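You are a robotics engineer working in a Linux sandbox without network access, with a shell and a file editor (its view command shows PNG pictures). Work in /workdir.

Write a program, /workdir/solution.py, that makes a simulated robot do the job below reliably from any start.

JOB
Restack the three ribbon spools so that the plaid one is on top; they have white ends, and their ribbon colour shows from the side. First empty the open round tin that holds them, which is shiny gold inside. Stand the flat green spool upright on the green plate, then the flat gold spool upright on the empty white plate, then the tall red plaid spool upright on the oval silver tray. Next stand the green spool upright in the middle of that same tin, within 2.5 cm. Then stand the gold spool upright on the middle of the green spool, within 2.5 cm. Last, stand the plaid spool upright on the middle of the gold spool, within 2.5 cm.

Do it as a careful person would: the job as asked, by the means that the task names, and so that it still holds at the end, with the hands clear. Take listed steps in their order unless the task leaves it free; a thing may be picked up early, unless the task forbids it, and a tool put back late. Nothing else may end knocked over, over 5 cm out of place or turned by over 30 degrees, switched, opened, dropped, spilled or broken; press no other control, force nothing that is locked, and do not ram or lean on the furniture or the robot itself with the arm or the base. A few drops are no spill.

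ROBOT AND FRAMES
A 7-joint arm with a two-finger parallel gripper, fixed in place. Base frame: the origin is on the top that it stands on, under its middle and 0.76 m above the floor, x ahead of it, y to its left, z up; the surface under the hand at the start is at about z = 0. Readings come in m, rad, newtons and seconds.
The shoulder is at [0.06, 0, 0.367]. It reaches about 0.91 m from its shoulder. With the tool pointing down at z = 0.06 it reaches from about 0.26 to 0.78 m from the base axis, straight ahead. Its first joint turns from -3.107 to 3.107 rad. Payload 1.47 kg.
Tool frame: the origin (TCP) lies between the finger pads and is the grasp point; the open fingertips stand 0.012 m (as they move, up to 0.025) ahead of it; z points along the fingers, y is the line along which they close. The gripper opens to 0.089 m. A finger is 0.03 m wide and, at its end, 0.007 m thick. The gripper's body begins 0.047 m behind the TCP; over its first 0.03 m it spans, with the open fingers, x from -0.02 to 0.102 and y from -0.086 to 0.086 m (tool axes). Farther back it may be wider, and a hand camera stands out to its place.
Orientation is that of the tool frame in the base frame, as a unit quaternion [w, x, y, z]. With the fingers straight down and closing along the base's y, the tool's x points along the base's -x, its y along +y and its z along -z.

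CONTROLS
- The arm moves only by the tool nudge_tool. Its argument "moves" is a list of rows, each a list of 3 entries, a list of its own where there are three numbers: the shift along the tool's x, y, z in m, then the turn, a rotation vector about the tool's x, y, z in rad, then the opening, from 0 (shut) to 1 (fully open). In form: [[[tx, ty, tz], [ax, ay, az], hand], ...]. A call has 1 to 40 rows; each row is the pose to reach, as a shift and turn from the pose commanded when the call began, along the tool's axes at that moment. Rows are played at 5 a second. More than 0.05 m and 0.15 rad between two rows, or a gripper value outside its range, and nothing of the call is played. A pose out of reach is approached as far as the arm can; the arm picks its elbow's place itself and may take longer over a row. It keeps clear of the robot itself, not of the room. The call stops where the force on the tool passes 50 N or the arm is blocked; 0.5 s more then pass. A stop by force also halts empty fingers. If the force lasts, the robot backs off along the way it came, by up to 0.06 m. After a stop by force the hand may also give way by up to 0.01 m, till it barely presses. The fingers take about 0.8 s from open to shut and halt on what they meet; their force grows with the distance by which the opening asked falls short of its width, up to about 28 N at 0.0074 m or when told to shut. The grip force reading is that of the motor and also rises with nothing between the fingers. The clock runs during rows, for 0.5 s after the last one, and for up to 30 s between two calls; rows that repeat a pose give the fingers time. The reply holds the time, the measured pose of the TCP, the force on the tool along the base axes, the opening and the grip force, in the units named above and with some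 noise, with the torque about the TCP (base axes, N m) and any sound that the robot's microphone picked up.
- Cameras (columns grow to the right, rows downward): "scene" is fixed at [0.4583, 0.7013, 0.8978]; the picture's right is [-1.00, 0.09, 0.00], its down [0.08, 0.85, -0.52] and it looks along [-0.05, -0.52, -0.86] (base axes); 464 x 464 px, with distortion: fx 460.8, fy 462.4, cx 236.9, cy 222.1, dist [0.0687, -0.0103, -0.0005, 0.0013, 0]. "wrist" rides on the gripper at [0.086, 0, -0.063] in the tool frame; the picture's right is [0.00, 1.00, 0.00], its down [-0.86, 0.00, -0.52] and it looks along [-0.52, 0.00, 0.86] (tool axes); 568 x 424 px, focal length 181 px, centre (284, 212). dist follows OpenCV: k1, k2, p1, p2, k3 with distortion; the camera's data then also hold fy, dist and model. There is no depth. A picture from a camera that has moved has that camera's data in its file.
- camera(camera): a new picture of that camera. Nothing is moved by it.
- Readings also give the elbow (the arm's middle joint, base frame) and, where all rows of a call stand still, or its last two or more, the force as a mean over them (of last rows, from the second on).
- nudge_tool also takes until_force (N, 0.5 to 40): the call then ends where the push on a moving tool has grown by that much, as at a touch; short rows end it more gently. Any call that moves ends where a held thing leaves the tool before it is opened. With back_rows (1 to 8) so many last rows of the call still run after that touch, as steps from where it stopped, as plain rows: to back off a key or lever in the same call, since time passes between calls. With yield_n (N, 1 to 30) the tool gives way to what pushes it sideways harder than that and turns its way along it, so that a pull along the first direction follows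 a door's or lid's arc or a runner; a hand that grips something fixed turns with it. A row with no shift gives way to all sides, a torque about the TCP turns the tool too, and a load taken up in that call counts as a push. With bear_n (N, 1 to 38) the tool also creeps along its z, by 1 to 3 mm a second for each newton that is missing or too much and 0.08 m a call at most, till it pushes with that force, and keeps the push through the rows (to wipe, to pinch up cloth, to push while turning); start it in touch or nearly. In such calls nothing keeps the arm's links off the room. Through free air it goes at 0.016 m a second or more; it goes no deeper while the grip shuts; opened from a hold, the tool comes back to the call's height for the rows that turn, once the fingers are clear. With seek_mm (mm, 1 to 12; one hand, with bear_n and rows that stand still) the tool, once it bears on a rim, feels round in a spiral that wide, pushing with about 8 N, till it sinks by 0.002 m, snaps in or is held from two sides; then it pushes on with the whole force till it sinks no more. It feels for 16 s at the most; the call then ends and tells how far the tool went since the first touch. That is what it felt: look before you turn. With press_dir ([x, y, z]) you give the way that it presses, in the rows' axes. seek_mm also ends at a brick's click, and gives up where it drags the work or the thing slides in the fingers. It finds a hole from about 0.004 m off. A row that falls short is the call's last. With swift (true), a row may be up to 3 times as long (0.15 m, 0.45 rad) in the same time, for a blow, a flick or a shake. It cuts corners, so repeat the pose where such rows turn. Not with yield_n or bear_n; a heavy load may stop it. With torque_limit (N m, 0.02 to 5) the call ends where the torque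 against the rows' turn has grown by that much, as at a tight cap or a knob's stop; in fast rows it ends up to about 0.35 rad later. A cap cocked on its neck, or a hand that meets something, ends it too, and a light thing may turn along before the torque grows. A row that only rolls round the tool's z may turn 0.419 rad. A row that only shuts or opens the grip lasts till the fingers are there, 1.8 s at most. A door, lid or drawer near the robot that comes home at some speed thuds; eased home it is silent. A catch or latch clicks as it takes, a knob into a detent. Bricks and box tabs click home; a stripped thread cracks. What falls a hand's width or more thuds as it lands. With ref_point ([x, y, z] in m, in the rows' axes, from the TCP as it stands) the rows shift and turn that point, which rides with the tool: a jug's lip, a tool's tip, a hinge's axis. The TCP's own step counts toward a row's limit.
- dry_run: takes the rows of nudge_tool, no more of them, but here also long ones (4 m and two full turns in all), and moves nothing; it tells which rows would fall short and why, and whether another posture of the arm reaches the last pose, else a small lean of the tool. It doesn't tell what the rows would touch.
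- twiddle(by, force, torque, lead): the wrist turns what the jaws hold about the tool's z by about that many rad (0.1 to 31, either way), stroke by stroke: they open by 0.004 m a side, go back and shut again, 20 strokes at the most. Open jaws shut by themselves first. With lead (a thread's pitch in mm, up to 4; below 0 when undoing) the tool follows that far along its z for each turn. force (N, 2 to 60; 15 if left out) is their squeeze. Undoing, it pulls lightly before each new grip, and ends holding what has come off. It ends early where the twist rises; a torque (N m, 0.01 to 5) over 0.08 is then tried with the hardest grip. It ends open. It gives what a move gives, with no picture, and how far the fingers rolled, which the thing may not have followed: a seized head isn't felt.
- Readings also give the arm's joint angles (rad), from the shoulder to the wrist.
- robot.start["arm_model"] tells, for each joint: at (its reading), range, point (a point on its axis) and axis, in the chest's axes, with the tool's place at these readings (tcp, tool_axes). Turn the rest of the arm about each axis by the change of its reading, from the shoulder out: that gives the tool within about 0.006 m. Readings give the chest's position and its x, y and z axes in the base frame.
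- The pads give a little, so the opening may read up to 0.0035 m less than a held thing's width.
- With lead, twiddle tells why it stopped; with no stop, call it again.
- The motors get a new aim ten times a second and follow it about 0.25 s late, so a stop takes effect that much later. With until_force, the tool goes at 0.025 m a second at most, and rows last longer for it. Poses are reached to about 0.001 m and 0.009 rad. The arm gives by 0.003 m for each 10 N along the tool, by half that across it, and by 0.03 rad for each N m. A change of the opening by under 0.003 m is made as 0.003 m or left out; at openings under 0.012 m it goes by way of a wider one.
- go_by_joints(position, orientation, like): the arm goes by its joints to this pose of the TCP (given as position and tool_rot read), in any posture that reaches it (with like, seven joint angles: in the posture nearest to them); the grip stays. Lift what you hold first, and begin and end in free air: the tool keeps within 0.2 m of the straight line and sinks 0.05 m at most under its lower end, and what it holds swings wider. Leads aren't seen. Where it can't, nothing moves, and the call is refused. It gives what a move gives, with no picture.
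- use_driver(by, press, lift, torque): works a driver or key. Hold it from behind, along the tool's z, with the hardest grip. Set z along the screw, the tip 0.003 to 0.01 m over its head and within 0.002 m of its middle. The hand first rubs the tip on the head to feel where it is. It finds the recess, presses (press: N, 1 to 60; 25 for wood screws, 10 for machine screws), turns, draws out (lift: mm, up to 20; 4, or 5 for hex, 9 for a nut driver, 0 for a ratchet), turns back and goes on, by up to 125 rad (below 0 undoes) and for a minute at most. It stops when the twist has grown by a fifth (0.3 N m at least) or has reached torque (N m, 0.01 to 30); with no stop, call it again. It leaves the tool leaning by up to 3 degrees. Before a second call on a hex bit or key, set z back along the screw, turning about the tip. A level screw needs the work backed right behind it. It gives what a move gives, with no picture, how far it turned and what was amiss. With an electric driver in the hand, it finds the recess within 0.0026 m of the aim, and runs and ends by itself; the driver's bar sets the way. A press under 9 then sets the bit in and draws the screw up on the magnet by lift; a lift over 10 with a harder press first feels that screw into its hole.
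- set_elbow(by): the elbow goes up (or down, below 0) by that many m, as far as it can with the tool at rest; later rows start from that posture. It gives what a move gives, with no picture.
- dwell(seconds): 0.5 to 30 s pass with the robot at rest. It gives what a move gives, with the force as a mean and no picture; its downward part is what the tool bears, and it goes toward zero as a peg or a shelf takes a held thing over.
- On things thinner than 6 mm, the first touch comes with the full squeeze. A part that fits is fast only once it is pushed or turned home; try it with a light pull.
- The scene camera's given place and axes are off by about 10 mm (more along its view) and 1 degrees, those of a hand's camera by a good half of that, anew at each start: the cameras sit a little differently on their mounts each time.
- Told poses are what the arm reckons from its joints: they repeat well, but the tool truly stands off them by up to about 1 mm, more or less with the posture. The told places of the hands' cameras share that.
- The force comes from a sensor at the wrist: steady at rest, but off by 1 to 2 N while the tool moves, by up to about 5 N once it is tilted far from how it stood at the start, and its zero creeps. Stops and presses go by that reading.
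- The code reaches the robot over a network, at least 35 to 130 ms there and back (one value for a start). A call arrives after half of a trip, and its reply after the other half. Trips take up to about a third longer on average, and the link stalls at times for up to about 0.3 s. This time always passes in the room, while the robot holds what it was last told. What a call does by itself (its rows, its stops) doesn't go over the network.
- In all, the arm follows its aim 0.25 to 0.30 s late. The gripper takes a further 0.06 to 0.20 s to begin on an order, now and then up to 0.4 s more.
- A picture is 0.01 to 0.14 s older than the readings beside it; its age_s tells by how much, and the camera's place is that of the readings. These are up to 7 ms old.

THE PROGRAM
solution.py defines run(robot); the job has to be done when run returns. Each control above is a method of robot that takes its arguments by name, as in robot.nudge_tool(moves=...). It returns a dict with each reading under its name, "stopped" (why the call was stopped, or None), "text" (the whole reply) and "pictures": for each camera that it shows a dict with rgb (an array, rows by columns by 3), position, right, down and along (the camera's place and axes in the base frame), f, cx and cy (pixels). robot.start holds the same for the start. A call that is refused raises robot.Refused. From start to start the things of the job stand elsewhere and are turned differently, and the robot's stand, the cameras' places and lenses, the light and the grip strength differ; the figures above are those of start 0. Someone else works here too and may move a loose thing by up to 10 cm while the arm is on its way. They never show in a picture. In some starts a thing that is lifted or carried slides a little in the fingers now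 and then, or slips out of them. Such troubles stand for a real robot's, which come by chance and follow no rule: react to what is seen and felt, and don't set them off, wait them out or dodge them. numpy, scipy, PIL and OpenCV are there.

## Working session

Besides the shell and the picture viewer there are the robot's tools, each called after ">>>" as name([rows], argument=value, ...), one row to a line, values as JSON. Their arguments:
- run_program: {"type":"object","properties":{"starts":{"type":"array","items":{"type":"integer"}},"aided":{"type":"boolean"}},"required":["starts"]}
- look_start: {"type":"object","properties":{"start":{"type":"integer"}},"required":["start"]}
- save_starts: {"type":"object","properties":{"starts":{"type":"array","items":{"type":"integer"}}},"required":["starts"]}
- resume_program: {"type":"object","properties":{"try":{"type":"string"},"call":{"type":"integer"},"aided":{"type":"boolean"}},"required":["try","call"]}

Start 0 reads:
clock: 0.0
position: [0.1535, 0.3809, 0.3095]
tool_rot: [0.0, 0.0, 1.0, 0.0]
ft_force: [0.0, 0.0, 0.0]
moment: [0.0, 0.0, 0.0]
finger_gap: 0.0887
finger_force: 0.1
joint angles: [1.216, -0.239, 0.106, 2.344, 0.03, 1.037, -1.836]
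elbow: [0.0481, -0.0161, 0.664]
chest position: [0.0002, -0.0, 0.367]
chest axes: [[1.0, 0.0, 0.0], [0.0, 1.0, 0.0], [0.0, 0.0, 1.0]]
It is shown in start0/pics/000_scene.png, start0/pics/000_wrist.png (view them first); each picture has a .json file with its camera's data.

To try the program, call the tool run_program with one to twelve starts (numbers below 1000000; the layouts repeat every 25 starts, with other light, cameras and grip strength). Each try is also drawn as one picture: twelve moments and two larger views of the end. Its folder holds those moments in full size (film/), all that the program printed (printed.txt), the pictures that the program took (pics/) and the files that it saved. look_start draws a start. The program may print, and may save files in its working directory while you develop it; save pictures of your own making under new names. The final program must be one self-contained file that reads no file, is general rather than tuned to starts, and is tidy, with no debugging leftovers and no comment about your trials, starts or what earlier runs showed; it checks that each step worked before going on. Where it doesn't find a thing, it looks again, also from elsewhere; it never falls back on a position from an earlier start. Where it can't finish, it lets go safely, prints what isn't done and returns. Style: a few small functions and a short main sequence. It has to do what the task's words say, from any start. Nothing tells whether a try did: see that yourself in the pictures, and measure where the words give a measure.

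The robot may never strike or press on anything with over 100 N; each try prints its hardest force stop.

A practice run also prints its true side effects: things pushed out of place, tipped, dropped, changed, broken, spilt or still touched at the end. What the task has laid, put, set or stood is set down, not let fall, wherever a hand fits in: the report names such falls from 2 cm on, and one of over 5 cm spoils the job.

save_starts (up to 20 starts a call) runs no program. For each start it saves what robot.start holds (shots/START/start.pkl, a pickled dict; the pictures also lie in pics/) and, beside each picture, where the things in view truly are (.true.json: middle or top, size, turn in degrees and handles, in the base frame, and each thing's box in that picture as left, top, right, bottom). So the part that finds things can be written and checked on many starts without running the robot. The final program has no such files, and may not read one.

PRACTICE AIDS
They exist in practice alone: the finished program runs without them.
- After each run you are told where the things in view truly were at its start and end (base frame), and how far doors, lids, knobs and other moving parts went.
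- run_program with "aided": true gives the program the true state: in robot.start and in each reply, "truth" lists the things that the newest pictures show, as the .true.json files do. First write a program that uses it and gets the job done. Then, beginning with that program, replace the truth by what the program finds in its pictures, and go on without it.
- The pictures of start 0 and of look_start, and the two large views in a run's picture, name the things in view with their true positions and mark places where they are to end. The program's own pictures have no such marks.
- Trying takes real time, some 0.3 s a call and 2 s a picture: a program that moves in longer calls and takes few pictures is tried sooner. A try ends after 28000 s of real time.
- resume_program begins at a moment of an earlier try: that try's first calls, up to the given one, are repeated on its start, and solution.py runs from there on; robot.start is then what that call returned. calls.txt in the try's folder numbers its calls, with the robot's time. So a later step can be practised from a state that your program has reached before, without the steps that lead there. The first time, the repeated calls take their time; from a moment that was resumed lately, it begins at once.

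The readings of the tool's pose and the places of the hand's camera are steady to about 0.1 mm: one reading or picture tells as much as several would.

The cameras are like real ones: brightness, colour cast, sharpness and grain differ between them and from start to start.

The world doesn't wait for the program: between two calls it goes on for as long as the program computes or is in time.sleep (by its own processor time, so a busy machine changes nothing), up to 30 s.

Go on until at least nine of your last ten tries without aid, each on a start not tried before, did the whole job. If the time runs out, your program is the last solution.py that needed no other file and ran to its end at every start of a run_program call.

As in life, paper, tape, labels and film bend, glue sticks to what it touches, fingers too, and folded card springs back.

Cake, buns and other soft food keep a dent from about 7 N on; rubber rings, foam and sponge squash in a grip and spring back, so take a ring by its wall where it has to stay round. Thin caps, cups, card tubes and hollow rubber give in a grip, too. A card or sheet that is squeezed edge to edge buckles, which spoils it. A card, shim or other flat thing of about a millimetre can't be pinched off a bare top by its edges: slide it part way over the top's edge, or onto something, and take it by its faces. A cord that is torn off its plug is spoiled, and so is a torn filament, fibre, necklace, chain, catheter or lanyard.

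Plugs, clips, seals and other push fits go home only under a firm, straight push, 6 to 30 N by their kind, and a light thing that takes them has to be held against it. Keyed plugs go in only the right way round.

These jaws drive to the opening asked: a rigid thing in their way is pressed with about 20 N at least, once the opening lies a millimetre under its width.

```bash
cd /workdir; ls -laR . | head -50; cat start0/pics/*.json; nproc; free -g; python3 -c "import cv2, scipy, numpy, sys; print(cv2.__version__, scipy.__version__, numpy.__version__, sys.version)"
```

```text
.:
total 16
drwxr-xr-x  4 agent agent 4096 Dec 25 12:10 .
drwxr-xr-x 22 root  root  4096 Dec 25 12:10 ..
drwxr-xr-x  2 agent agent 4096 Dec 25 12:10 pics
drwxr-xr-x  3 agent agent 4096 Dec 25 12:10 start0

./pics:
total 8
drwxr-xr-x 2 agent agent 4096 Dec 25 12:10 .
drwxr-xr-x 4 agent agent 4096 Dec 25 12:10 ..

./start0:
total 12
drwxr-xr-x 3 agent agent 4096 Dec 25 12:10 .
drwxr-xr-x 4 agent agent 4096 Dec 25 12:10 ..
drwxr-xr-x 2 agent agent 4096 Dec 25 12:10 pics

./start0/pics:
total 836
drwxr-xr-x 2 agent agent   4096 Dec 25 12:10 .
drwxr-xr-x 3 agent agent   4096 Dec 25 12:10 ..
-rw-r--r-- 1 agent agent    276 Jan  1  1970 000_scene.json
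-rw-r--r-- 1 agent agent 401222 Jan  1  1970 000_scene.png
-rw-r--r-- 1 agent agent    197 Jan  1  1970 000_wrist.json
-rw-r--r-- 1 agent agent 437668 Jan  1  1970 000_wrist.png
{"position": [0.4583, 0.7013, 0.8978], "right": [-0.9956, 0.0937, 0.0], "down": [0.0801, 0.8515, -0.5182], "along": [-0.0485, -0.516, -0.8552], "f": 460.8, "cx": 236.9, "cy": 222.1, "fy": 462.4, "dist": [0.0687, -0.0103, -0.0005, 0.0013, 0], "model": "radial", "age_s": 0.106}{"position": [0.0666, 0.3815, 0.3729], "right": [-0.0011, 1.0, -0.0009], "down": [0.8553, 0.0015, 0.5181], "along": [0.5181, -0.0003, -0.8553], "f": 181.0, "cx": 284.0, "cy": 212.0, "age_s": 0.124}2
               total        used        free      shared  buff/cache   available
Mem:               3           0           3           0           0           3
Swap:              0           0           0
4.12.0 1.16.1 2.3.5 3.13.15 (main, Aug  5 2026, 12:25:43) [GCC 15.3.0]
```

View /workdir/start0/pics/000_scene.png

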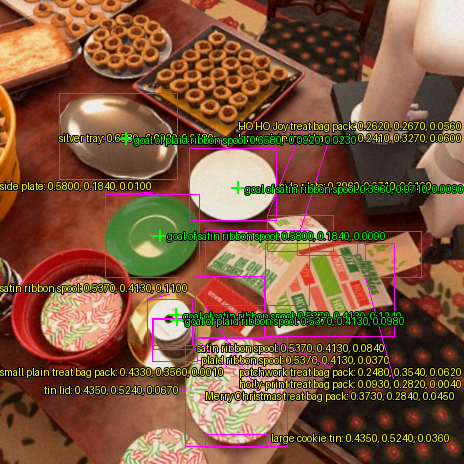

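View /workdir/start0/pics/000_wrist.png

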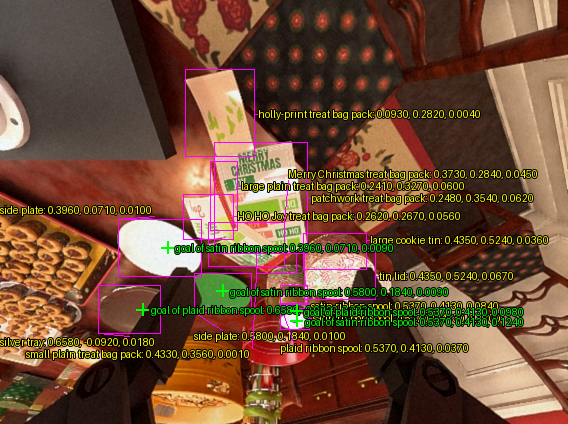

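>>> save_starts(starts=[0,1,2,3,4,5,6,7,8,9,10,11,12,13,14,15,16,17,18,19])

```text
shots/0: start.pkl, pics/000_scene.true.json, pics/000_wrist.true.json
shots/1: start.pkl, pics/000_scene.true.json, pics/000_wrist.true.json
shots/2: start.pkl, pics/000_scene.true.json, pics/000_wrist.true.json
shots/3: start.pkl, pics/000_scene.true.json, pics/000_wrist.true.json
shots/4: start.pkl, pics/000_scene.true.json, pics/000_wrist.true.json
shots/5: start.pkl, pics/000_scene.true.json, pics/000_wrist.true.json
shots/6: start.pkl, pics/000_scene.true.json, pics/000_wrist.true.json
shots/7: start.pkl, pics/000_scene.true.json, pics/000_wrist.true.json
shots/8: start.pkl, pics/000_scene.true.json, pics/000_wrist.true.json
shots/9: start.pkl, pics/000_scene.true.json, pics/000_wrist.true.json
shots/10: start.pkl, pics/000_scene.true.json, pics/000_wrist.true.json
shots/11: start.pkl, pics/000_scene.true.json, pics/000_wrist.true.json
shots/12: start.pkl, pics/000_scene.true.json, pics/000_wrist.true.json
shots/13: start.pkl, pics/000_scene.true.json, pics/000_wrist.true.json
shots/14: start.pkl, pics/000_scene.true.json, pics/000_wrist.true.json
shots/15: start.pkl, pics/000_scene.true.json, pics/000_wrist.true.json
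shots/16: start.pkl, pics/000_scene.true.json, pics/000_wrist.true.json
shots/17: start.pkl, pics/000_scene.true.json, pics/000_wrist.true.json
shots/18: start.pkl, pics/000_scene.true.json, pics/000_wrist.true.json
shots/19: start.pkl, pics/000_scene.true.json, pics/000_wrist.true.json
```

```bash
cd /workdir; ls -R shots/0; cat shots/0/pics/000_scene.true.json; echo; python3 -c "
import pickle
d=pickle.load(open('shots/0/start.pkl','rb'))
for k,v in d.items():
    if k=='pictures':
        for c,p in v.items(): print(c,{a:(b if a!='rgb' else b.shape) for a,b in p.items()})
    else: print(k,v)
"
```

```text
shots/0:
pics
start.pkl

shots/0/pics:
000_scene.json
000_scene.png
000_scene.true.json
000_wrist.json
000_wrist.png
000_wrist.true.json
{"time_s": 0.0, "things": [{"name": "satin ribbon spool", "centre": [0.537, 0.413, 0.11], "size": [0.072, 0.072, 0.026], "yaw": -45.0, "tilt": 0, "foot_top_z": [0.097, 0.123], "box": [147, 299, 192, 345]}, {"name": "side plate", "centre": [0.58, 0.184, 0.01], "size": [0.2, 0.197, 0.02], "yaw": -45.0, "tilt": 0, "foot_top_z": [0.0, 0.02], "box": [105, 194, 199, 277]}, {"name": "satin ribbon spool", "centre": [0.537, 0.413, 0.084], "size": [0.072, 0.072, 0.026], "yaw": -45.0, "tilt": 0, "foot_top_z": [0.071, 0.097], "box": [153, 319, 193, 349]}, {"name": "side plate", "centre": [0.396, 0.071, 0.01], "size": [0.2, 0.197, 0.02], "yaw": -45.0, "tilt": 0, "foot_top_z": [0.0, 0.02], "box": [189, 148, 276, 220]}, {"name": "plaid ribbon spool", "centre": [0.537, 0.413, 0.037], "size": [0.076, 0.076, 0.069], "yaw": -45.0, "tilt": 0, "foot_top_z": [0.002, 0.071], "box": [152, 318, 197, 361]}, {"name": "silver tray", "centre": [0.658, -0.092, 0.018], "size": [0.325, 0.212, 0.035], "yaw": -45.0, "tilt": 0, "foot_top_z": [0.0, 0.035], "box": [59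, 93, 177, 179]}, {"name": "patchwork treat bag pack", "centre": [0.248, 0.354, 0.062], "corners": [[0.351, 0.441, 0.061], [0.124, 0.4, 0.043], [0.147, 0.267, 0.047], [0.375, 0.308, 0.06]], "top_z": 0.068, "own_corners": [[0.147, 0.267, 0.047], [0.375, 0.308, 0.06], [0.351, 0.441, 0.061], [0.124, 0.4, 0.043]], "lies_open": 1.0, "box": [265, 243, 394, 336]}, {"name": "large plain treat bag pack", "centre": [0.241, 0.327, 0.06], "corners": [[0.329, 0.399, 0.062], [0.139, 0.363, 0.038], [0.158, 0.255, 0.041], [0.349, 0.291, 0.063]], "top_z": 0.065, "own_corners": [[0.158, 0.255, 0.041], [0.349, 0.291, 0.063], [0.329, 0.399, 0.062], [0.139, 0.363, 0.038]], "lies_open": 1.0, "box": [297, 239, 357, 255]}, {"name": "HO HO Joy treat bag pack", "centre": [0.262, 0.267, 0.056], "corners": [[0.281, 0.374, 0.061], [0.19, 0.349, 0.062], [0.243, 0.169, 0.017], [0.334, 0.187, 0.038]], "top_z": 0.063, "own_corners": [[0.19, 0.349, 0.062], [0.243, 0.169, 0.017], [0.334, 0.187, 0.038], [0.281, 0.374, 0.061]], "lies_open": 1.0, "box": [267, 215, 333, 251]}, {"name": "holly-print treat bag pack", "centre": [0.093, 0.282, 0.004], "corners": [[0.15, 0.33, 0.002], [0.024, 0.308, 0.017], [0.038, 0.234, 0.017], [0.163, 0.256, 0.002]], "top_z": 0.017, "own_corners": [[0.038, 0.234, 0.017], [0.163, 0.256, 0.002], [0.15, 0.33, 0.002], [0.024, 0.308, 0.017]], "lies_open": 1.0, "box": [365, 231, 421, 277]}, {"name": "Merry Christmas treat bag pack", "centre": [0.373, 0.284, 0.045], "corners": [[0.472, 0.267, 0.001], [0.349, 0.387, 0.067], [0.269, 0.305, 0.07], [0.391, 0.185, 0.001]], "top_z": 0.07, "own_corners": [[0.269, 0.305, 0.07], [0.391, 0.185, 0.001], [0.472, 0.267, 0.001], [0.349, 0.387, 0.067]], "lies_open": 0.92, "box": [205, 230, 309, 305]}, {"name": "tin lid", "centre": [0.435, 0.524, 0.067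], "size": [0.17, 0.17, 0.016], "yaw": -35.0, "tilt": 0, "foot_top_z": [0.059, 0.075], "box": [185, 337, 287, 446]}, {"name": "small plain treat bag pack", "centre": [0.433, 0.356, 0.001], "corners": [[0.505, 0.337, 0.001], [0.41, 0.426, 0.001], [0.362, 0.374, 0.001], [0.457, 0.286, 0.001]], "top_z": 0.001, "own_corners": [[0.362, 0.374, 0.001], [0.457, 0.286, 0.001], [0.505, 0.337, 0.001], [0.41, 0.426, 0.001]], "lies_open": 1.0, "box": [195, 276, 264, 338]}, {"name": "large cookie tin", "centre": [0.435, 0.524, 0.036], "size": [0.16, 0.16, 0.072], "yaw": -35.0, "tilt": 0, "foot_top_z": [0.0, 0.072], "box": [205, 434, 267, 447]}]}
stopped None
text clock: 0.0
position: [0.1535, 0.3809, 0.3095]
tool_rot: [0.0, 0.0, 1.0, 0.0]
ft_force: [0.0, 0.0, 0.0]
moment: [0.0, 0.0, 0.0]
finger_gap: 0.0887
finger_force: 0.1
joint angles: [1.216, -0.239, 0.106, 2.344, 0.03, 1.037, -1.836]
elbow: [0.0481, -0.0161, 0.664]
chest position: [0.0002, -0.0, 0.367]
chest axes: [[1.0, 0.0, 0.0], [0.0, 1.0, 0.0], [0.0, 0.0, 1.0]]
clock 0.0
position [0.1535, 0.3809, 0.3095]
tool_rot [0.0, 0.0, 1.0, 0.0]
ft_force [0.0, 0.0, 0.0]
moment [0.0, 0.0, 0.0]
finger_gap 0.0887
finger_force 0.1
joint angles [1.216, -0.239, 0.106, 2.344, 0.03, 1.037, -1.836]
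elbow [0.0481, -0.0161, 0.664]
chest position [0.0002, -0.0, 0.367]
chest axes [[1.0, 0.0, 0.0], [0.0, 1.0, 0.0], [0.0, 0.0, 1.0]]
scene {'position': array([0.4583, 0.7013, 0.8978]), 'right': array([-0.9956,  0.0937,  0.    ]), 'down': array([ 0.0801,  0.8515, -0.5182]), 'along': array([-0.0485, -0.516 , -0.8552]), 'f': 460.8, 'cx': 236.9, 'cy': 222.1, 'fy': 462.4, 'dist': array([ 0.0687, -0.0103, -0.0005,  0.0013,  0.    ]), 'model': 'radial', 'age_s': 0.106, 'rgb': (464, 464, 3)}
wrist {'position': array([0.0666, 0.3815, 0.3729]), 'right': array([-1.1e-03,  1.0e+00, -9.0e-04]), 'down': array([0.8553, 0.0015, 0.5181]), 'along': array([ 5.181e-01, -3.000e-04, -8.553e-01]), 'f': 181.0, 'cx': 284.0, 'cy': 212.0, 'age_s': 0.124, 'rgb': (424, 568, 3)}
arm_model {'at': [1.21702, -0.23894, 0.10699, 2.34328, 0.02932, 1.03638, -1.83556], 'range': [[-3.05433, 3.05433], [-2.02458, 2.05949], [-3.05433, 3.05433], [-0.05236, 3.15905], [-3.05433, 3.05433], [-1.65806, 3.10669], [-3.05433, 3.05433]], 'point': [[0.06, 0.0, 0.0], [0.06, 0.0, 0.0], [0.036, -0.065, 0.2847], [0.0483, -0.0155, 0.2971], [0.1336, 0.3076, 0.1892], [0.1336, 0.3076, 0.1892], [0.1534, 0.3809, 0.0922]], 'axis': [[0.0, 0.0, 1.0], [-0.9381, 0.3464, 0.0], [-0.082, -0.222, 0.9716], [-0.9686, 0.2472, -0.0253], [0.2252, 0.8304, -0.5096], [-0.9652, 0.2617, -0.0001], [0.0, -0.0003, -1.0]], 'slides': [False, False, False, False, False, False, False], 'tcp': [0.1534, 0.3809, -0.0576], 'tool_axes': [[-1.0, 0.0, 0.0], [0.0, 1.0, -0.0003], [0.0, -0.0003, -1.0]]}
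```

```bash
cd /workdir; mkdir -p dev; cat > dev/sheet.py <<'E'
import pickle,cv2,numpy as np,sys,json
def sheet(starts,cam,out,cols=3,scale=1.0):
    ims=[]
    for s in starts:
        d=pickle.load(open(f'shots/{s}/start.pkl','rb'))
        im=d['pictures'][cam]['rgb'][:,:,::-1].copy()
        im=cv2.resize(im,(int(600*scale),int(600*scale*im.shape[0]/im.shape[1])),interpolation=cv2.INTER_CUBIC)
        cv2.putText(im,str(s),(5,25),0,0.9,(0,255,255),2)
        ims.append(im)
    h=max(i.shape[0] for i in ims)
    ims=[cv2.copyMakeBorder(i,0,h-i.shape[0],0,0,0) for i in ims]
    while len(ims)%cols: ims.append(ims[0]*0)
    cv2.imwrite(out,np.vstack([np.hstack(ims[i:i+cols]) for i in range(0,len(ims),cols)]))
if __name__=='__main__':
    sheet(range(0,6),'scene','dev/s0.png')
    sheet(range(6,12),'scene','dev/s1.png')
    sheet(range(12,20),'scene','dev/s2.png',4,0.8)
E
python3 dev/sheet.py; python3 - <<'E'
import json,pickle,numpy as np
for s in range(20):
    d=pickle.load(open(f'/workdir/shots/{s}/start.pkl','rb'))
    p=d['pictures']['scene']; w=d['pictures']['wrist']
    print(s,d['position'],d['tool_rot'],'cam',p['position'],p['along'],p['f'],p['rgb'].shape,p.get('dist'),'W',w['f'],w['rgb'].shape,w.get('dist'))
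    T={}
    for c in('scene','wrist'):
        for t in json.load(open(f'/workdir/shots/{s}/pics/000_{c}.true.json'))['things']:
            if 'pack' in t['name']: continue
            T[(t['name'],tuple(t['centre']))]=t
    for k,t in sorted(T.items()): print('    ',t['name'],t['centre'],t.get('size'),t.get('yaw'))
E
```

```text
0 [0.1535, 0.3809, 0.3095] [0.0, 0.0, 1.0, 0.0] cam [0.4583 0.7013 0.8978] [-0.0485 -0.516  -0.8552] 460.8 (464, 464, 3) [ 0.0687 -0.0103 -0.0005  0.0013  0.    ] W 181.0 (424, 568, 3) None
     large cookie tin [0.435, 0.524, 0.036] [0.16, 0.16, 0.072] -35.0
     plaid ribbon spool [0.537, 0.413, 0.037] [0.076, 0.076, 0.069] -45.0
     satin ribbon spool [0.537, 0.413, 0.084] [0.072, 0.072, 0.026] -45.0
     satin ribbon spool [0.537, 0.413, 0.11] [0.072, 0.072, 0.026] -45.0
     side plate [0.396, 0.071, 0.01] [0.2, 0.197, 0.02] -45.0
     side plate [0.58, 0.184, 0.01] [0.2, 0.197, 0.02] -45.0
     silver tray [0.658, -0.092, 0.018] [0.325, 0.212, 0.035] -45.0
     tin lid [0.435, 0.524, 0.067] [0.17, 0.17, 0.016] -35.0
1 [0.441, 0.1409, 0.3266] [0.0, -0.001, 1.0, 0.0] cam [0.2259 0.7841 0.6797] [ 0.2499 -0.6752 -0.694 ] 631.8 (464, 464, 3) [ 0.0687 -0.0103 -0.0005  0.0013  0.    ] W 181.0 (424, 568, 3) NoneTraceback (most recent call last):
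  File "<stdin>", line 10, in <module>
KeyError: 'centre'
```

View /workdir/dev/s0.png

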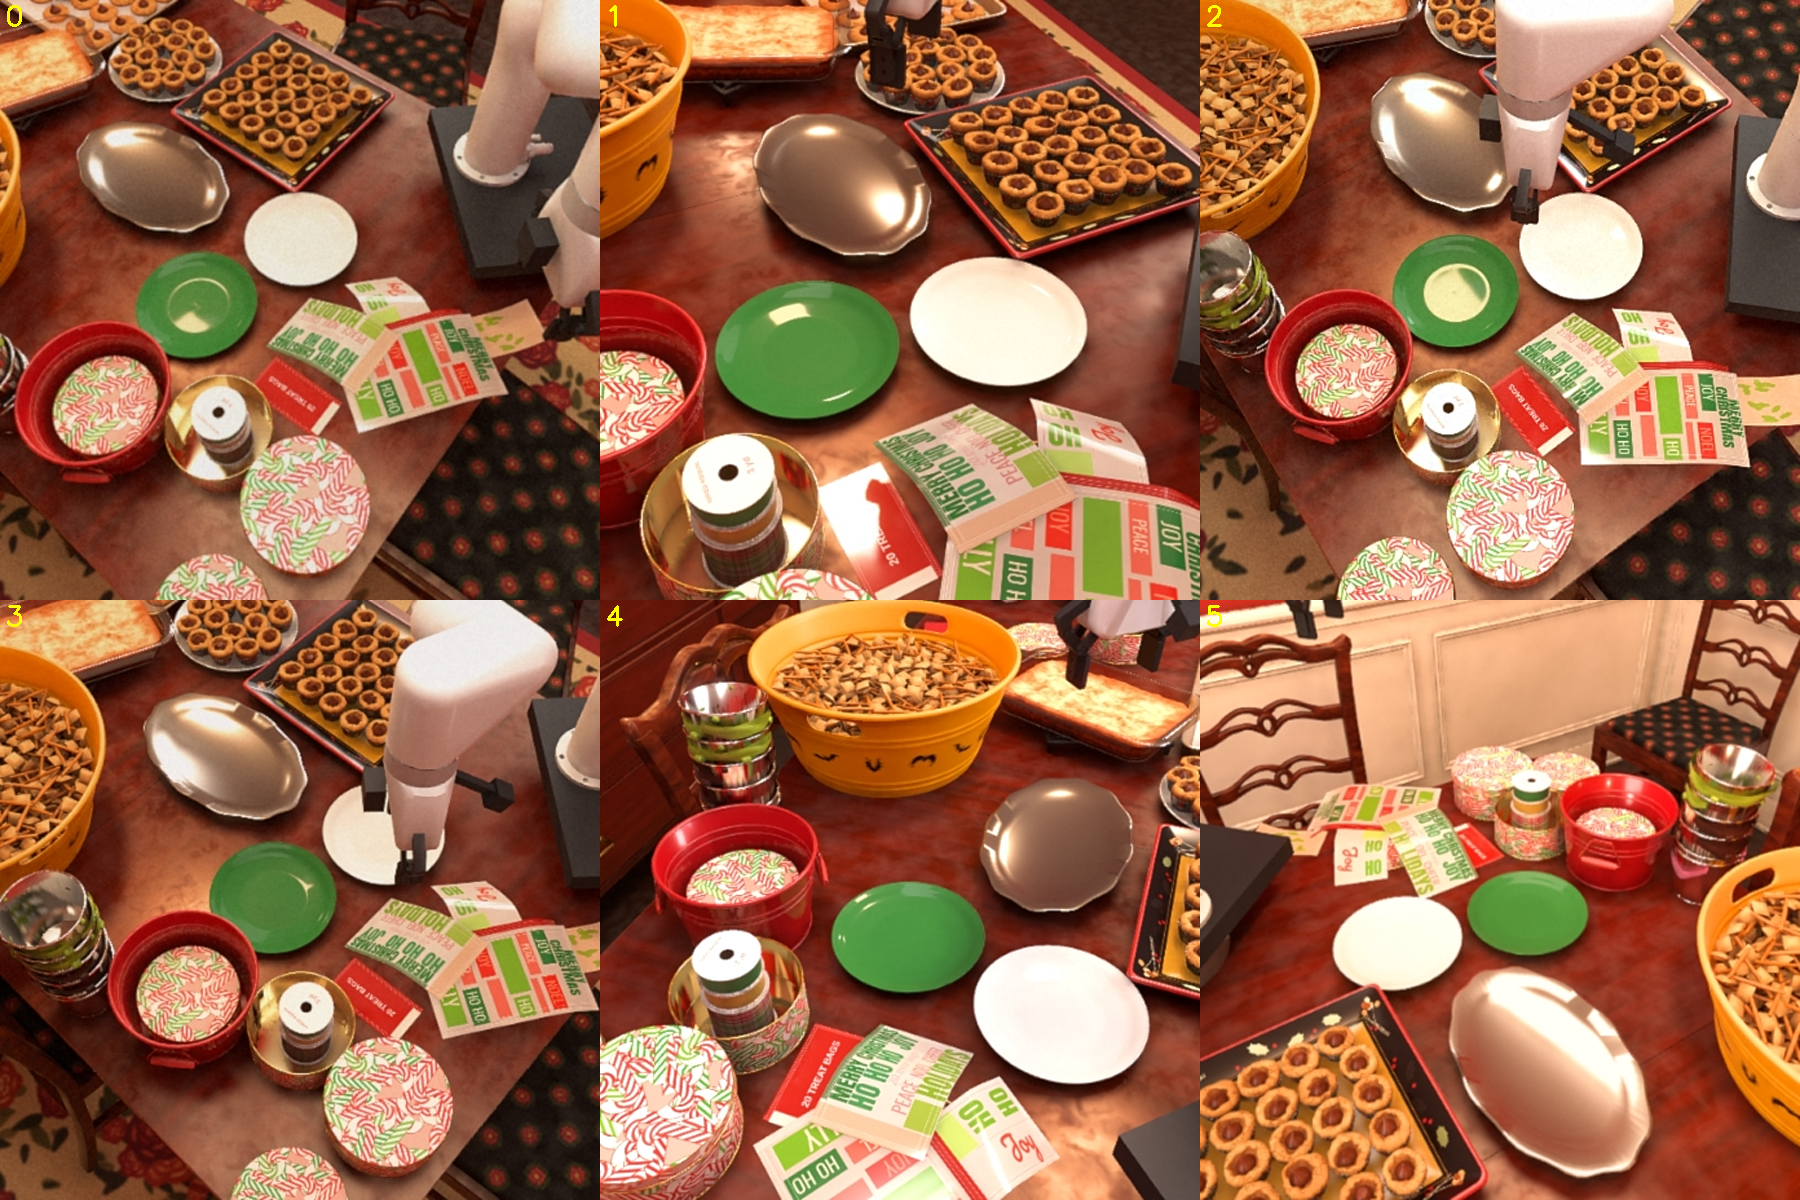

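View /workdir/dev/s1.png

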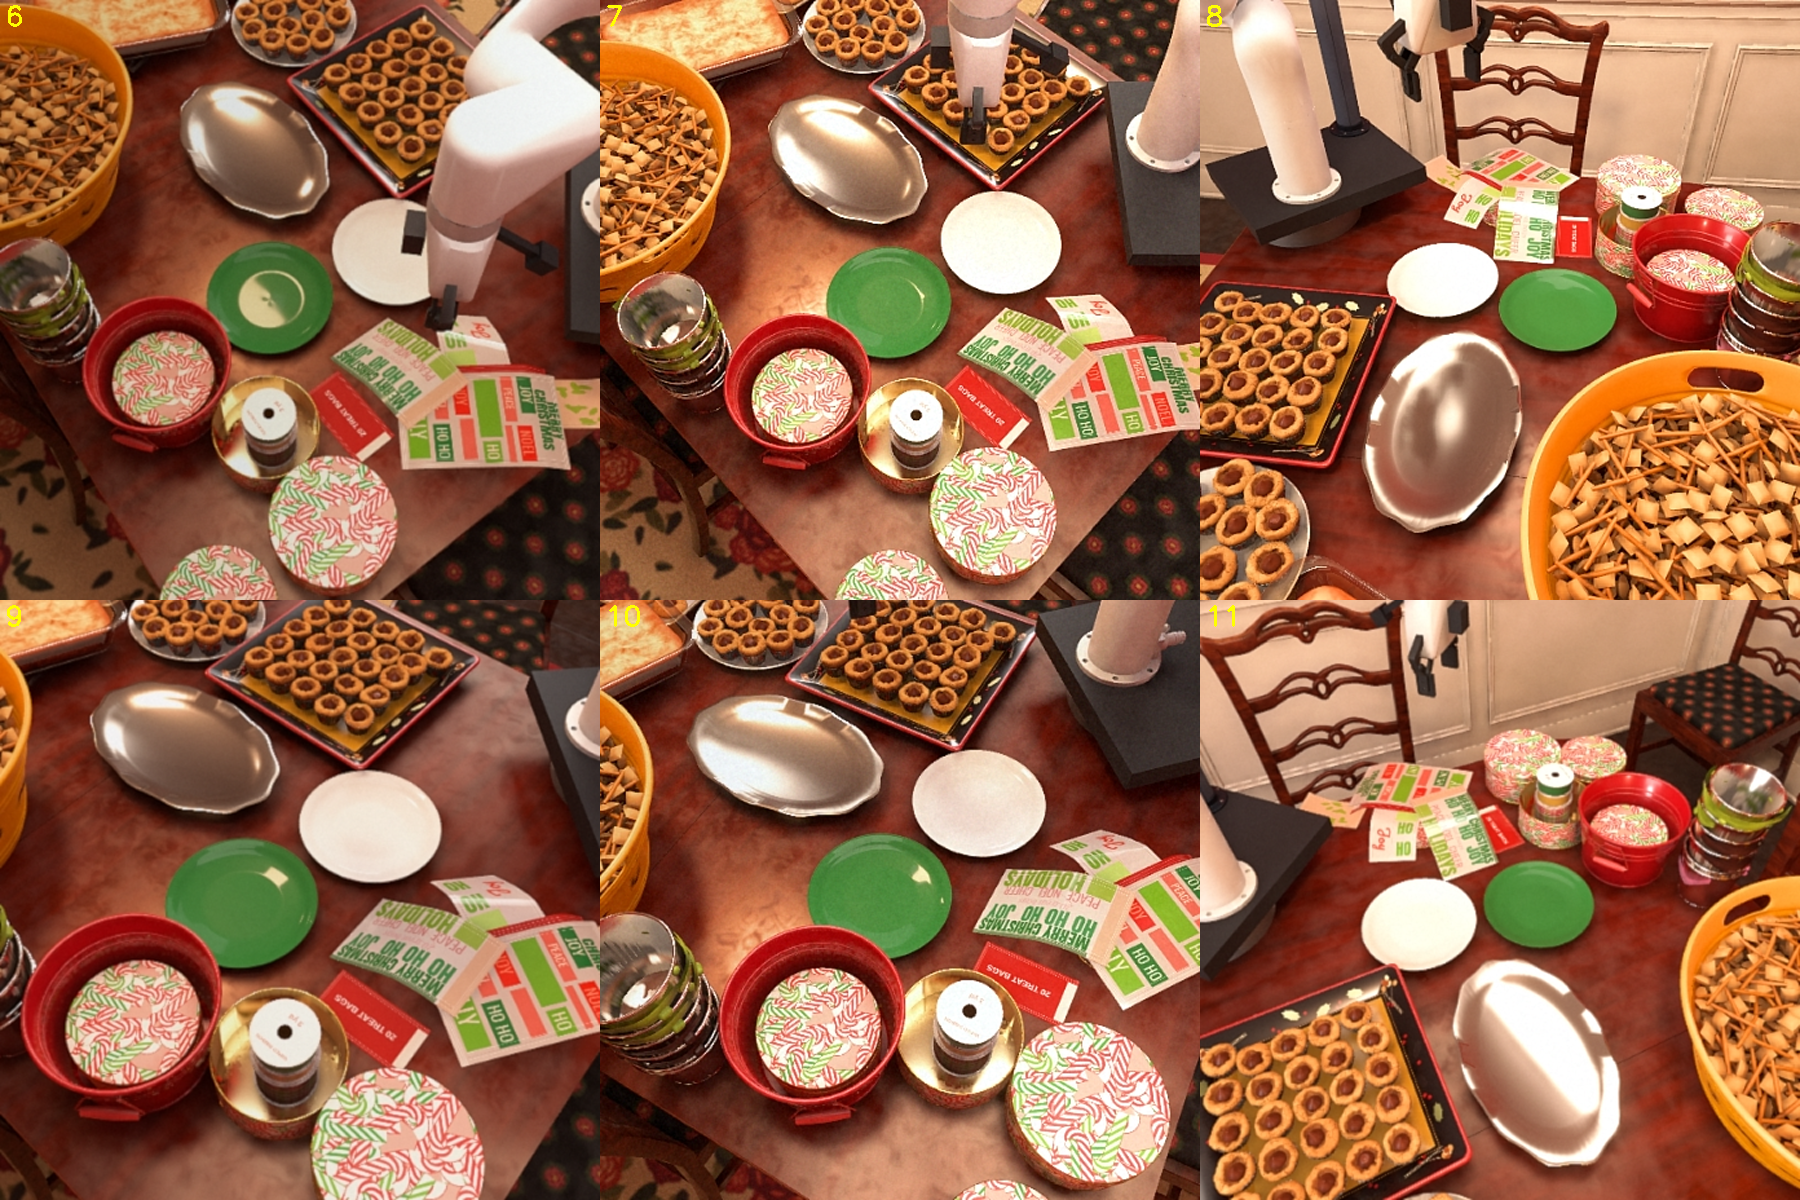

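View /workdir/dev/s2.png

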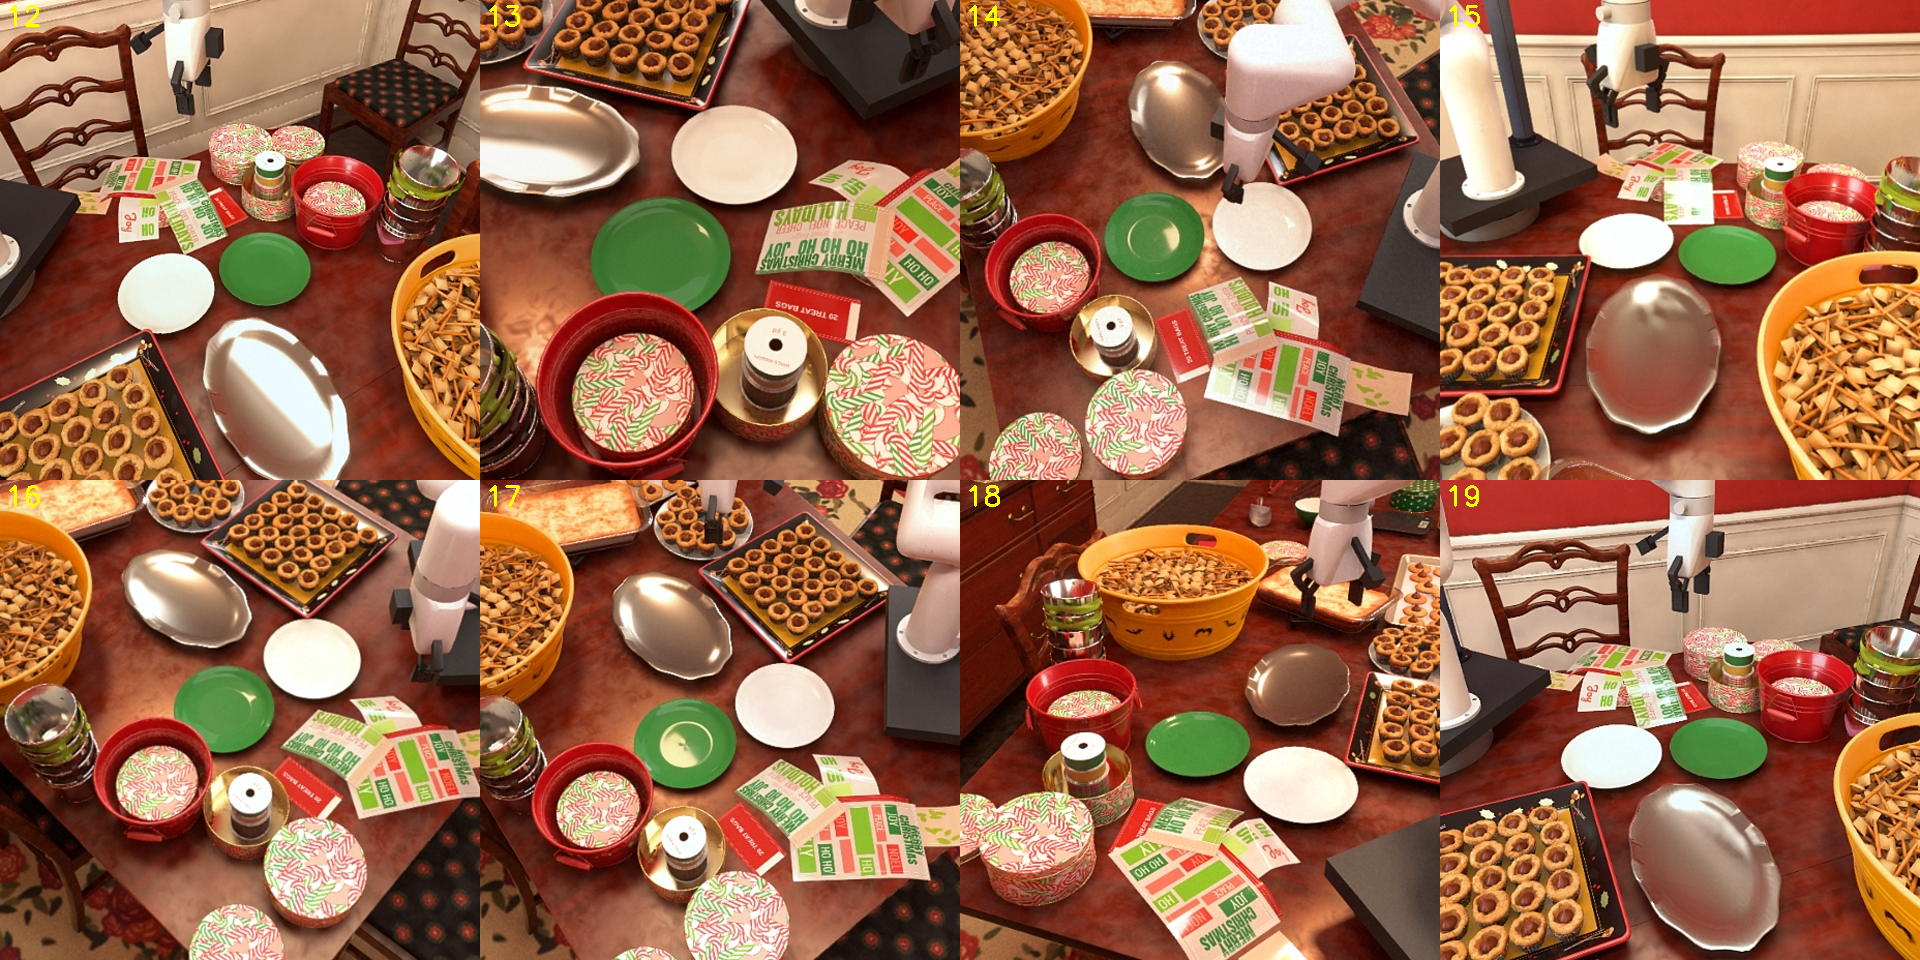

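```bash
cd /workdir; python3 - <<'E'
import json,pickle,numpy as np
names=set()
for s in range(20):
    d=pickle.load(open(f'/workdir/shots/{s}/start.pkl','rb'))
    p=d['pictures']['scene']; w=d['pictures']['wrist']
    print(s,d['position'],d['tool_rot'],'cam',p['position'].round(2),p['f'],p['rgb'].shape[:2],'W',w['f'],w.get('dist'))
    T={}
    for c in('scene','wrist'):
        for t in json.load(open(f'/workdir/shots/{s}/pics/000_{c}.true.json'))['things']:
            names.add(t['name'])
            if 'centre' not in t: 
                if s==1: print(t)
                continue
            if any(k in t['name'] for k in ('plate','silver','plaid')): T[(t['name'],tuple(t['centre']))]=t
    print('    ',[(t['name'][:6],t['centre'],t.get('yaw')) for k,t in sorted(T.items())])
print(names)
E
```

```text
0 [0.1535, 0.3809, 0.3095] [0.0, 0.0, 1.0, 0.0] cam [0.46 0.7  0.9 ] 460.8 (464, 464) W 181.0 None
     [('plaid ', [0.537, 0.413, 0.037], -45.0), ('side p', [0.396, 0.071, 0.01], -45.0), ('side p', [0.58, 0.184, 0.01], -45.0), ('silver', [0.658, -0.092, 0.018], -45.0)]
1 [0.441, 0.1409, 0.3266] [0.0, -0.001, 1.0, 0.0] cam [0.23 0.78 0.68] 631.8 (464, 464) W 181.0 None
{'name': 'open tin', 'top': [0.473, 0.482, 0.004], 'size': [0.106, 0.106], 'yaw': -5.0}
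{'name': 'open tin', 'top': [0.473, 0.482, 0.004], 'size': [0.106, 0.106], 'yaw': -5.0}
     [('plaid ', [0.466, 0.484, 0.037], -45.0), ('side p', [0.325, 0.142, 0.01], -45.0), ('side p', [0.509, 0.255, 0.01], -45.0), ('silver', [0.587, -0.021, 0.018], -45.0)]
2 [0.4263, 0.2482, 0.3783] [0.001, 0.0, 1.0, 0.0] cam [0.35 0.8  1.16] 632.4 (464, 464) W 181.0 None
     [('plaid ', [0.501, 0.449, 0.037], -45.0), ('side p', [0.361, 0.106, 0.01], -45.0), ('side p', [0.544, 0.219, 0.01], -45.0), ('silver', [0.622, -0.056, 0.018], -45.0)]
3 [0.4176, 0.2955, 0.335] [0.001, -0.001, 1.0, 0.0] cam [0.56 0.83 1.13] 632.4 (464, 464) W 181.0 None
     [('plaid ', [0.537, 0.414, 0.037], -45.0), ('side p', [0.396, 0.071, 0.01], -45.0), ('side p', [0.58, 0.184, 0.01], -45.0), ('silver', [0.658, -0.092, 0.018], -45.0)]
4 [0.5326, -0.0133, 0.3205] [0.0, 0.002, 1.0, 0.0] cam [-0.08  0.5   0.67] 539.3 (464, 464) W 181.0 None
     [('plaid ', [0.466, 0.484, 0.037], -45.0), ('side p', [0.325, 0.142, 0.01], -45.0), ('side p', [0.509, 0.255, 0.01], -45.0), ('silver', [0.587, -0.021, 0.018], -45.0)]
5 [0.1557, 0.4224, 0.3819] [0.0, -0.001, 1.0, 0.0] cam [ 0.68 -0.51  0.74] 475.1 (464, 464) W 181.0 None
     [('plaid ', [0.501, 0.449, 0.037], -45.0), ('side p', [0.361, 0.106, 0.01], -45.0), ('side p', [0.544, 0.219, 0.01], -45.0), ('silver', [0.622, -0.056, 0.018], -45.0)]
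6 [0.3449, 0.3033, 0.327] [0.0, -0.001, 1.0, 0.0] cam [0.43 0.79 1.15] 632.4 (464, 464) W 181.0 None
     [('plaid ', [0.537, 0.414, 0.037], -45.0), ('side p', [0.396, 0.071, 0.01], -45.0), ('side p', [0.58, 0.184, 0.01], -45.0), ('silver', [0.658, -0.092, 0.018], -45.0)]
7 [0.3992, 0.1581, 0.3639] [0.0, 0.0, 1.0, 0.0] cam [0.47 0.87 1.15] 632.4 (464, 464) W 181.0 None
     [('plaid ', [0.466, 0.484, 0.037], -45.0), ('side p', [0.325, 0.141, 0.01], -45.0), ('side p', [0.509, 0.255, 0.01], -45.0), ('silver', [0.587, -0.021, 0.018], -45.0)]
8 [0.3831, 0.1289, 0.3831] [0.0, -0.001, 1.0, 0.0] cam [ 1.08 -0.28  0.72] 455.4 (464, 464) W 181.0 None
     [('plaid ', [0.501, 0.449, 0.037], -45.0), ('side p', [0.361, 0.106, 0.01], -45.0), ('side p', [0.544, 0.219, 0.01], -45.0), ('silver', [0.622, -0.056, 0.018], -45.0)]
9 [0.5273, 0.0013, 0.3721] [0.0, 0.0, 1.0, 0.0] cam [0.54 0.69 0.79] 544.4 (464, 464) W 181.0 None
     [('plaid ', [0.537, 0.414, 0.037], -45.0), ('side p', [0.396, 0.071, 0.01], -45.0), ('side p', [0.58, 0.184, 0.01], -45.0), ('silver', [0.658, -0.092, 0.018], -45.0)]
10 [0.4632, -0.0051, 0.3082] [0.0, -0.001, 1.0, 0.0] cam [0.61 0.71 0.83] 517.7 (464, 464) W 181.0 None
     [('plaid ', [0.466, 0.484, 0.037], -45.0), ('side p', [0.325, 0.142, 0.01], -45.0), ('side p', [0.509, 0.255, 0.01], -45.0), ('silver', [0.587, -0.021, 0.018], -45.0)]
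11 [0.2921, 0.4082, 0.3111] [0.001, 0.0, 1.0, 0.001] cam [ 0.7  -0.4   0.81] 432.2 (464, 464) W 181.0 None
     [('plaid ', [0.501, 0.449, 0.037], -45.0), ('side p', [0.361, 0.106, 0.01], -45.0), ('side p', [0.544, 0.219, 0.01], -45.0), ('silver', [0.622, -0.056, 0.018], -45.0)]
12 [0.4129, 0.2863, 0.3556] [0.0, 0.0, 1.0, 0.0] cam [ 0.7  -0.45  0.83] 453.8 (464, 464) W 181.0 None
     [('plaid ', [0.537, 0.414, 0.037], -45.0), ('side p', [0.396, 0.071, 0.01], -45.0), ('side p', [0.58, 0.184, 0.01], -45.0), ('silver', [0.658, -0.092, 0.018], -45.0)]
13 [0.2342, 0.3052, 0.3304] [0.0, -0.001, 1.0, 0.0] cam [0.68 0.7  0.82] 632.4 (464, 464) W 181.0 None
     [('plaid ', [0.466, 0.484, 0.037], -45.0), ('side p', [0.325, 0.142, 0.01], -45.0), ('side p', [0.509, 0.255, 0.01], -45.0), ('silver', [0.587, -0.021, 0.018], -45.0)]
14 [0.3803, 0.1835, 0.306] [0.0, -0.001, 1.0, 0.0] cam [0.19 0.72 1.16] 632.4 (464, 464) W 181.0 None
     [('plaid ', [0.501, 0.449, 0.037], -45.0), ('side p', [0.361, 0.106, 0.01], -45.0), ('side p', [0.544, 0.219, 0.01], -45.0), ('silver', [0.622, -0.056, 0.018], -45.0)]
15 [0.3629, 0.1472, 0.3088] [0.0, 0.0, 1.0, 0.0] cam [ 1.01 -0.38  0.62] 472.1 (464, 464) W 181.0 None
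     [('plaid ', [0.466, 0.484, 0.037], -45.0), ('side p', [0.325, 0.142, 0.01], -45.0), ('side p', [0.509, 0.255, 0.01], -45.0), ('silver', [0.587, -0.021, 0.018], -45.0)]
16 [0.245, 0.309, 0.3199] [-0.001, 0.0, 1.0, -0.001] cam [0.52 0.87 1.12] 632.4 (464, 464) W 181.0 None
     [('plaid ', [0.501, 0.449, 0.037], -45.0), ('side p', [0.361, 0.106, 0.01], -45.0), ('side p', [0.544, 0.219, 0.01], -45.0), ('silver', [0.622, -0.056, 0.018], -45.0)]
17 [0.4831, -0.0226, 0.3349] [0.001, 0.0, 1.0, 0.0] cam [0.35 0.86 1.15] 632.4 (464, 464) W 181.0 None
     [('plaid ', [0.466, 0.484, 0.037], -45.0), ('side p', [0.325, 0.142, 0.01], -45.0), ('side p', [0.509, 0.255, 0.01], -45.0), ('silver', [0.587, -0.021, 0.018], -45.0)]
18 [0.4749, -0.0042, 0.2938] [0.001, -0.001, 1.0, 0.0] cam [-0.34  0.64  0.8 ] 632.4 (464, 464) W 181.0 None
     [('plaid ', [0.501, 0.449, 0.037], -45.0), ('side p', [0.361, 0.106, 0.01], -45.0), ('side p', [0.544, 0.219, 0.01], -45.0), ('silver', [0.622, -0.056, 0.018], -45.0)]
19 [0.4527, 0.2832, 0.3021] [0.0, -0.001, 1.0, 0.0] cam [ 0.81 -0.54  0.65] 479.5 (464, 464) W 181.0 None
     [('plaid ', [0.501, 0.449, 0.037], -45.0), ('side p', [0.361, 0.106, 0.01], -45.0), ('side p', [0.544, 0.219, 0.01], -45.0), ('silver', [0.622, -0.056, 0.018], -45.0)]
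{'HO HO Joy treat bag pack', 'satin ribbon spool', 'large plain treat bag pack', 'plaid ribbon spool', 'tin lid', 'small plain treat bag pack', 'red pail', 'open tin', 'lidless cookie tin', 'large cookie tin', 'cookie cup', 'cookie tin', 'side plate', 'holly-print treat bag pack', 'patchwork treat bag pack', 'silver tray', 'Merry Christmas treat bag pack', 'pail handle'}
```

```bash
cd /workdir; python3 - <<'E'
import json,pickle,numpy as np
seen={}
for s in range(20):
    for c in('scene','wrist'):
        for t in json.load(open(f'/workdir/shots/{s}/pics/000_{c}.true.json'))['things']:
            if any(k in t['name'] for k in ('tin','pail')) and 'satin' not in t['name']:
                t.pop('box',None)
                seen.setdefault(json.dumps(t),[]).append(s)
for k,v in sorted(seen.items()): print(k,sorted(set(v)))
E
python3 - <<'E'
import pickle,cv2,numpy as np,sys
sys.path.insert(0,'/workdir/dev')
import os; os.chdir('/workdir')
from sheet import sheet
sheet([1,3,6,11,12,19],'wrist','dev/w0.png')
E
```

```text
{"name": "cookie tin", "centre": [0.473, 0.482, 0.033], "size": [0.146, 0.146, 0.066], "yaw": -5.0, "tilt": 0, "foot_top_z": [0.0, 0.066]} [13]
{"name": "cookie tin", "centre": [0.508, 0.446, 0.033], "size": [0.146, 0.146, 0.066], "yaw": -5.0, "tilt": 0, "foot_top_z": [0.0, 0.066]} [2, 11, 14, 16, 19]
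{"name": "cookie tin", "centre": [0.544, 0.411, 0.033], "size": [0.146, 0.146, 0.066], "yaw": -5.0, "tilt": 0, "foot_top_z": [0.0, 0.066]} [3, 6, 12]
{"name": "large cookie tin", "centre": [0.364, 0.595, 0.036], "size": [0.16, 0.16, 0.072], "yaw": -35.0, "tilt": 0, "foot_top_z": [0.0, 0.072]} [13]
{"name": "large cookie tin", "centre": [0.399, 0.56, 0.036], "size": [0.16, 0.16, 0.072], "yaw": -35.0, "tilt": 0, "foot_top_z": [0.0, 0.072]} [11, 16]
{"name": "large cookie tin", "centre": [0.435, 0.524, 0.036], "size": [0.16, 0.16, 0.072], "yaw": -35.0, "tilt": 0, "foot_top_z": [0.0, 0.072]} [0, 3, 6]
{"name": "lidless cookie tin", "centre": [0.205, 0.389, 0.031], "size": [0.148, 0.148, 0.062], "yaw": 155.0, "tilt": 0, "foot_top_z": [0.0, 0.062]} [13]
{"name": "lidless cookie tin", "centre": [0.24, 0.354, 0.031], "size": [0.148, 0.148, 0.062], "yaw": 155.0, "tilt": 0, "foot_top_z": [0.0, 0.062]} [2, 5, 11, 14, 19]
{"name": "lidless cookie tin", "centre": [0.276, 0.318, 0.031], "size": [0.148, 0.148, 0.062], "yaw": 155.0, "tilt": 0, "foot_top_z": [0.0, 0.062]} [12]
{"name": "open tin", "top": [0.473, 0.482, 0.004], "size": [0.106, 0.106], "yaw": -5.0} [1, 4, 7, 15]
{"name": "open tin", "top": [0.508, 0.446, 0.004], "size": [0.106, 0.106], "yaw": -5.0} [8, 11, 14]
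{"name": "open tin", "top": [0.544, 0.411, 0.004], "size": [0.106, 0.106], "yaw": -5.0} [9, 12]
{"name": "pail handle", "centre": [0.613, 0.335, 0.078], "moves": "turns", "axis": [-0.99, 0.16, 0.0], "pivot": [0.613, 0.337, 0.116], "now": -0.0, "shut_open": [0.0, 160.0]} [1, 7, 15]
{"name": "pail handle", "centre": [0.648, 0.3, 0.078], "moves": "turns", "axis": [-0.99, 0.16, 0.0], "pivot": [0.648, 0.302, 0.116], "now": -0.0, "shut_open": [0.0, 160.0]} [2, 8, 14, 19]
{"name": "pail handle", "centre": [0.683, 0.264, 0.078], "moves": "turns", "axis": [-0.99, 0.16, 0.0], "pivot": [0.684, 0.266, 0.116], "now": -0.0, "shut_open": [0.0, 160.0]} [3, 6, 9, 12]
{"name": "red pail", "centre": [0.664, 0.4, 0.064], "size": [0.194, 0.194, 0.127], "yaw": -9.0, "tilt": 0, "foot_top_z": [0.0, 0.127]} [2, 19]
{"name": "tin lid", "centre": [0.364, 0.595, 0.067], "size": [0.17, 0.17, 0.016], "yaw": -35.0, "tilt": 0, "foot_top_z": [0.059, 0.075]} [13]
{"name": "tin lid", "centre": [0.399, 0.56, 0.067], "size": [0.17, 0.17, 0.016], "yaw": -35.0, "tilt": 0, "foot_top_z": [0.059, 0.075]} [5, 11, 16]
{"name": "tin lid", "centre": [0.435, 0.524, 0.067], "size": [0.17, 0.17, 0.016], "yaw": -35.0, "tilt": 0, "foot_top_z": [0.059, 0.075]} [0, 3, 6, 12]
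{"name": "tin lid", "centre": [0.664, 0.4, 0.065], "size": [0.146, 0.146, 0.016], "yaw": -45.0, "tilt": 0, "foot_top_z": [0.057, 0.073]} [2, 19]
{"name": "tin lid", "centre": [0.699, 0.364, 0.065], "size": [0.146, 0.146, 0.016], "yaw": -45.0, "tilt": 0, "foot_top_z": [0.057, 0.073]} [3]
```

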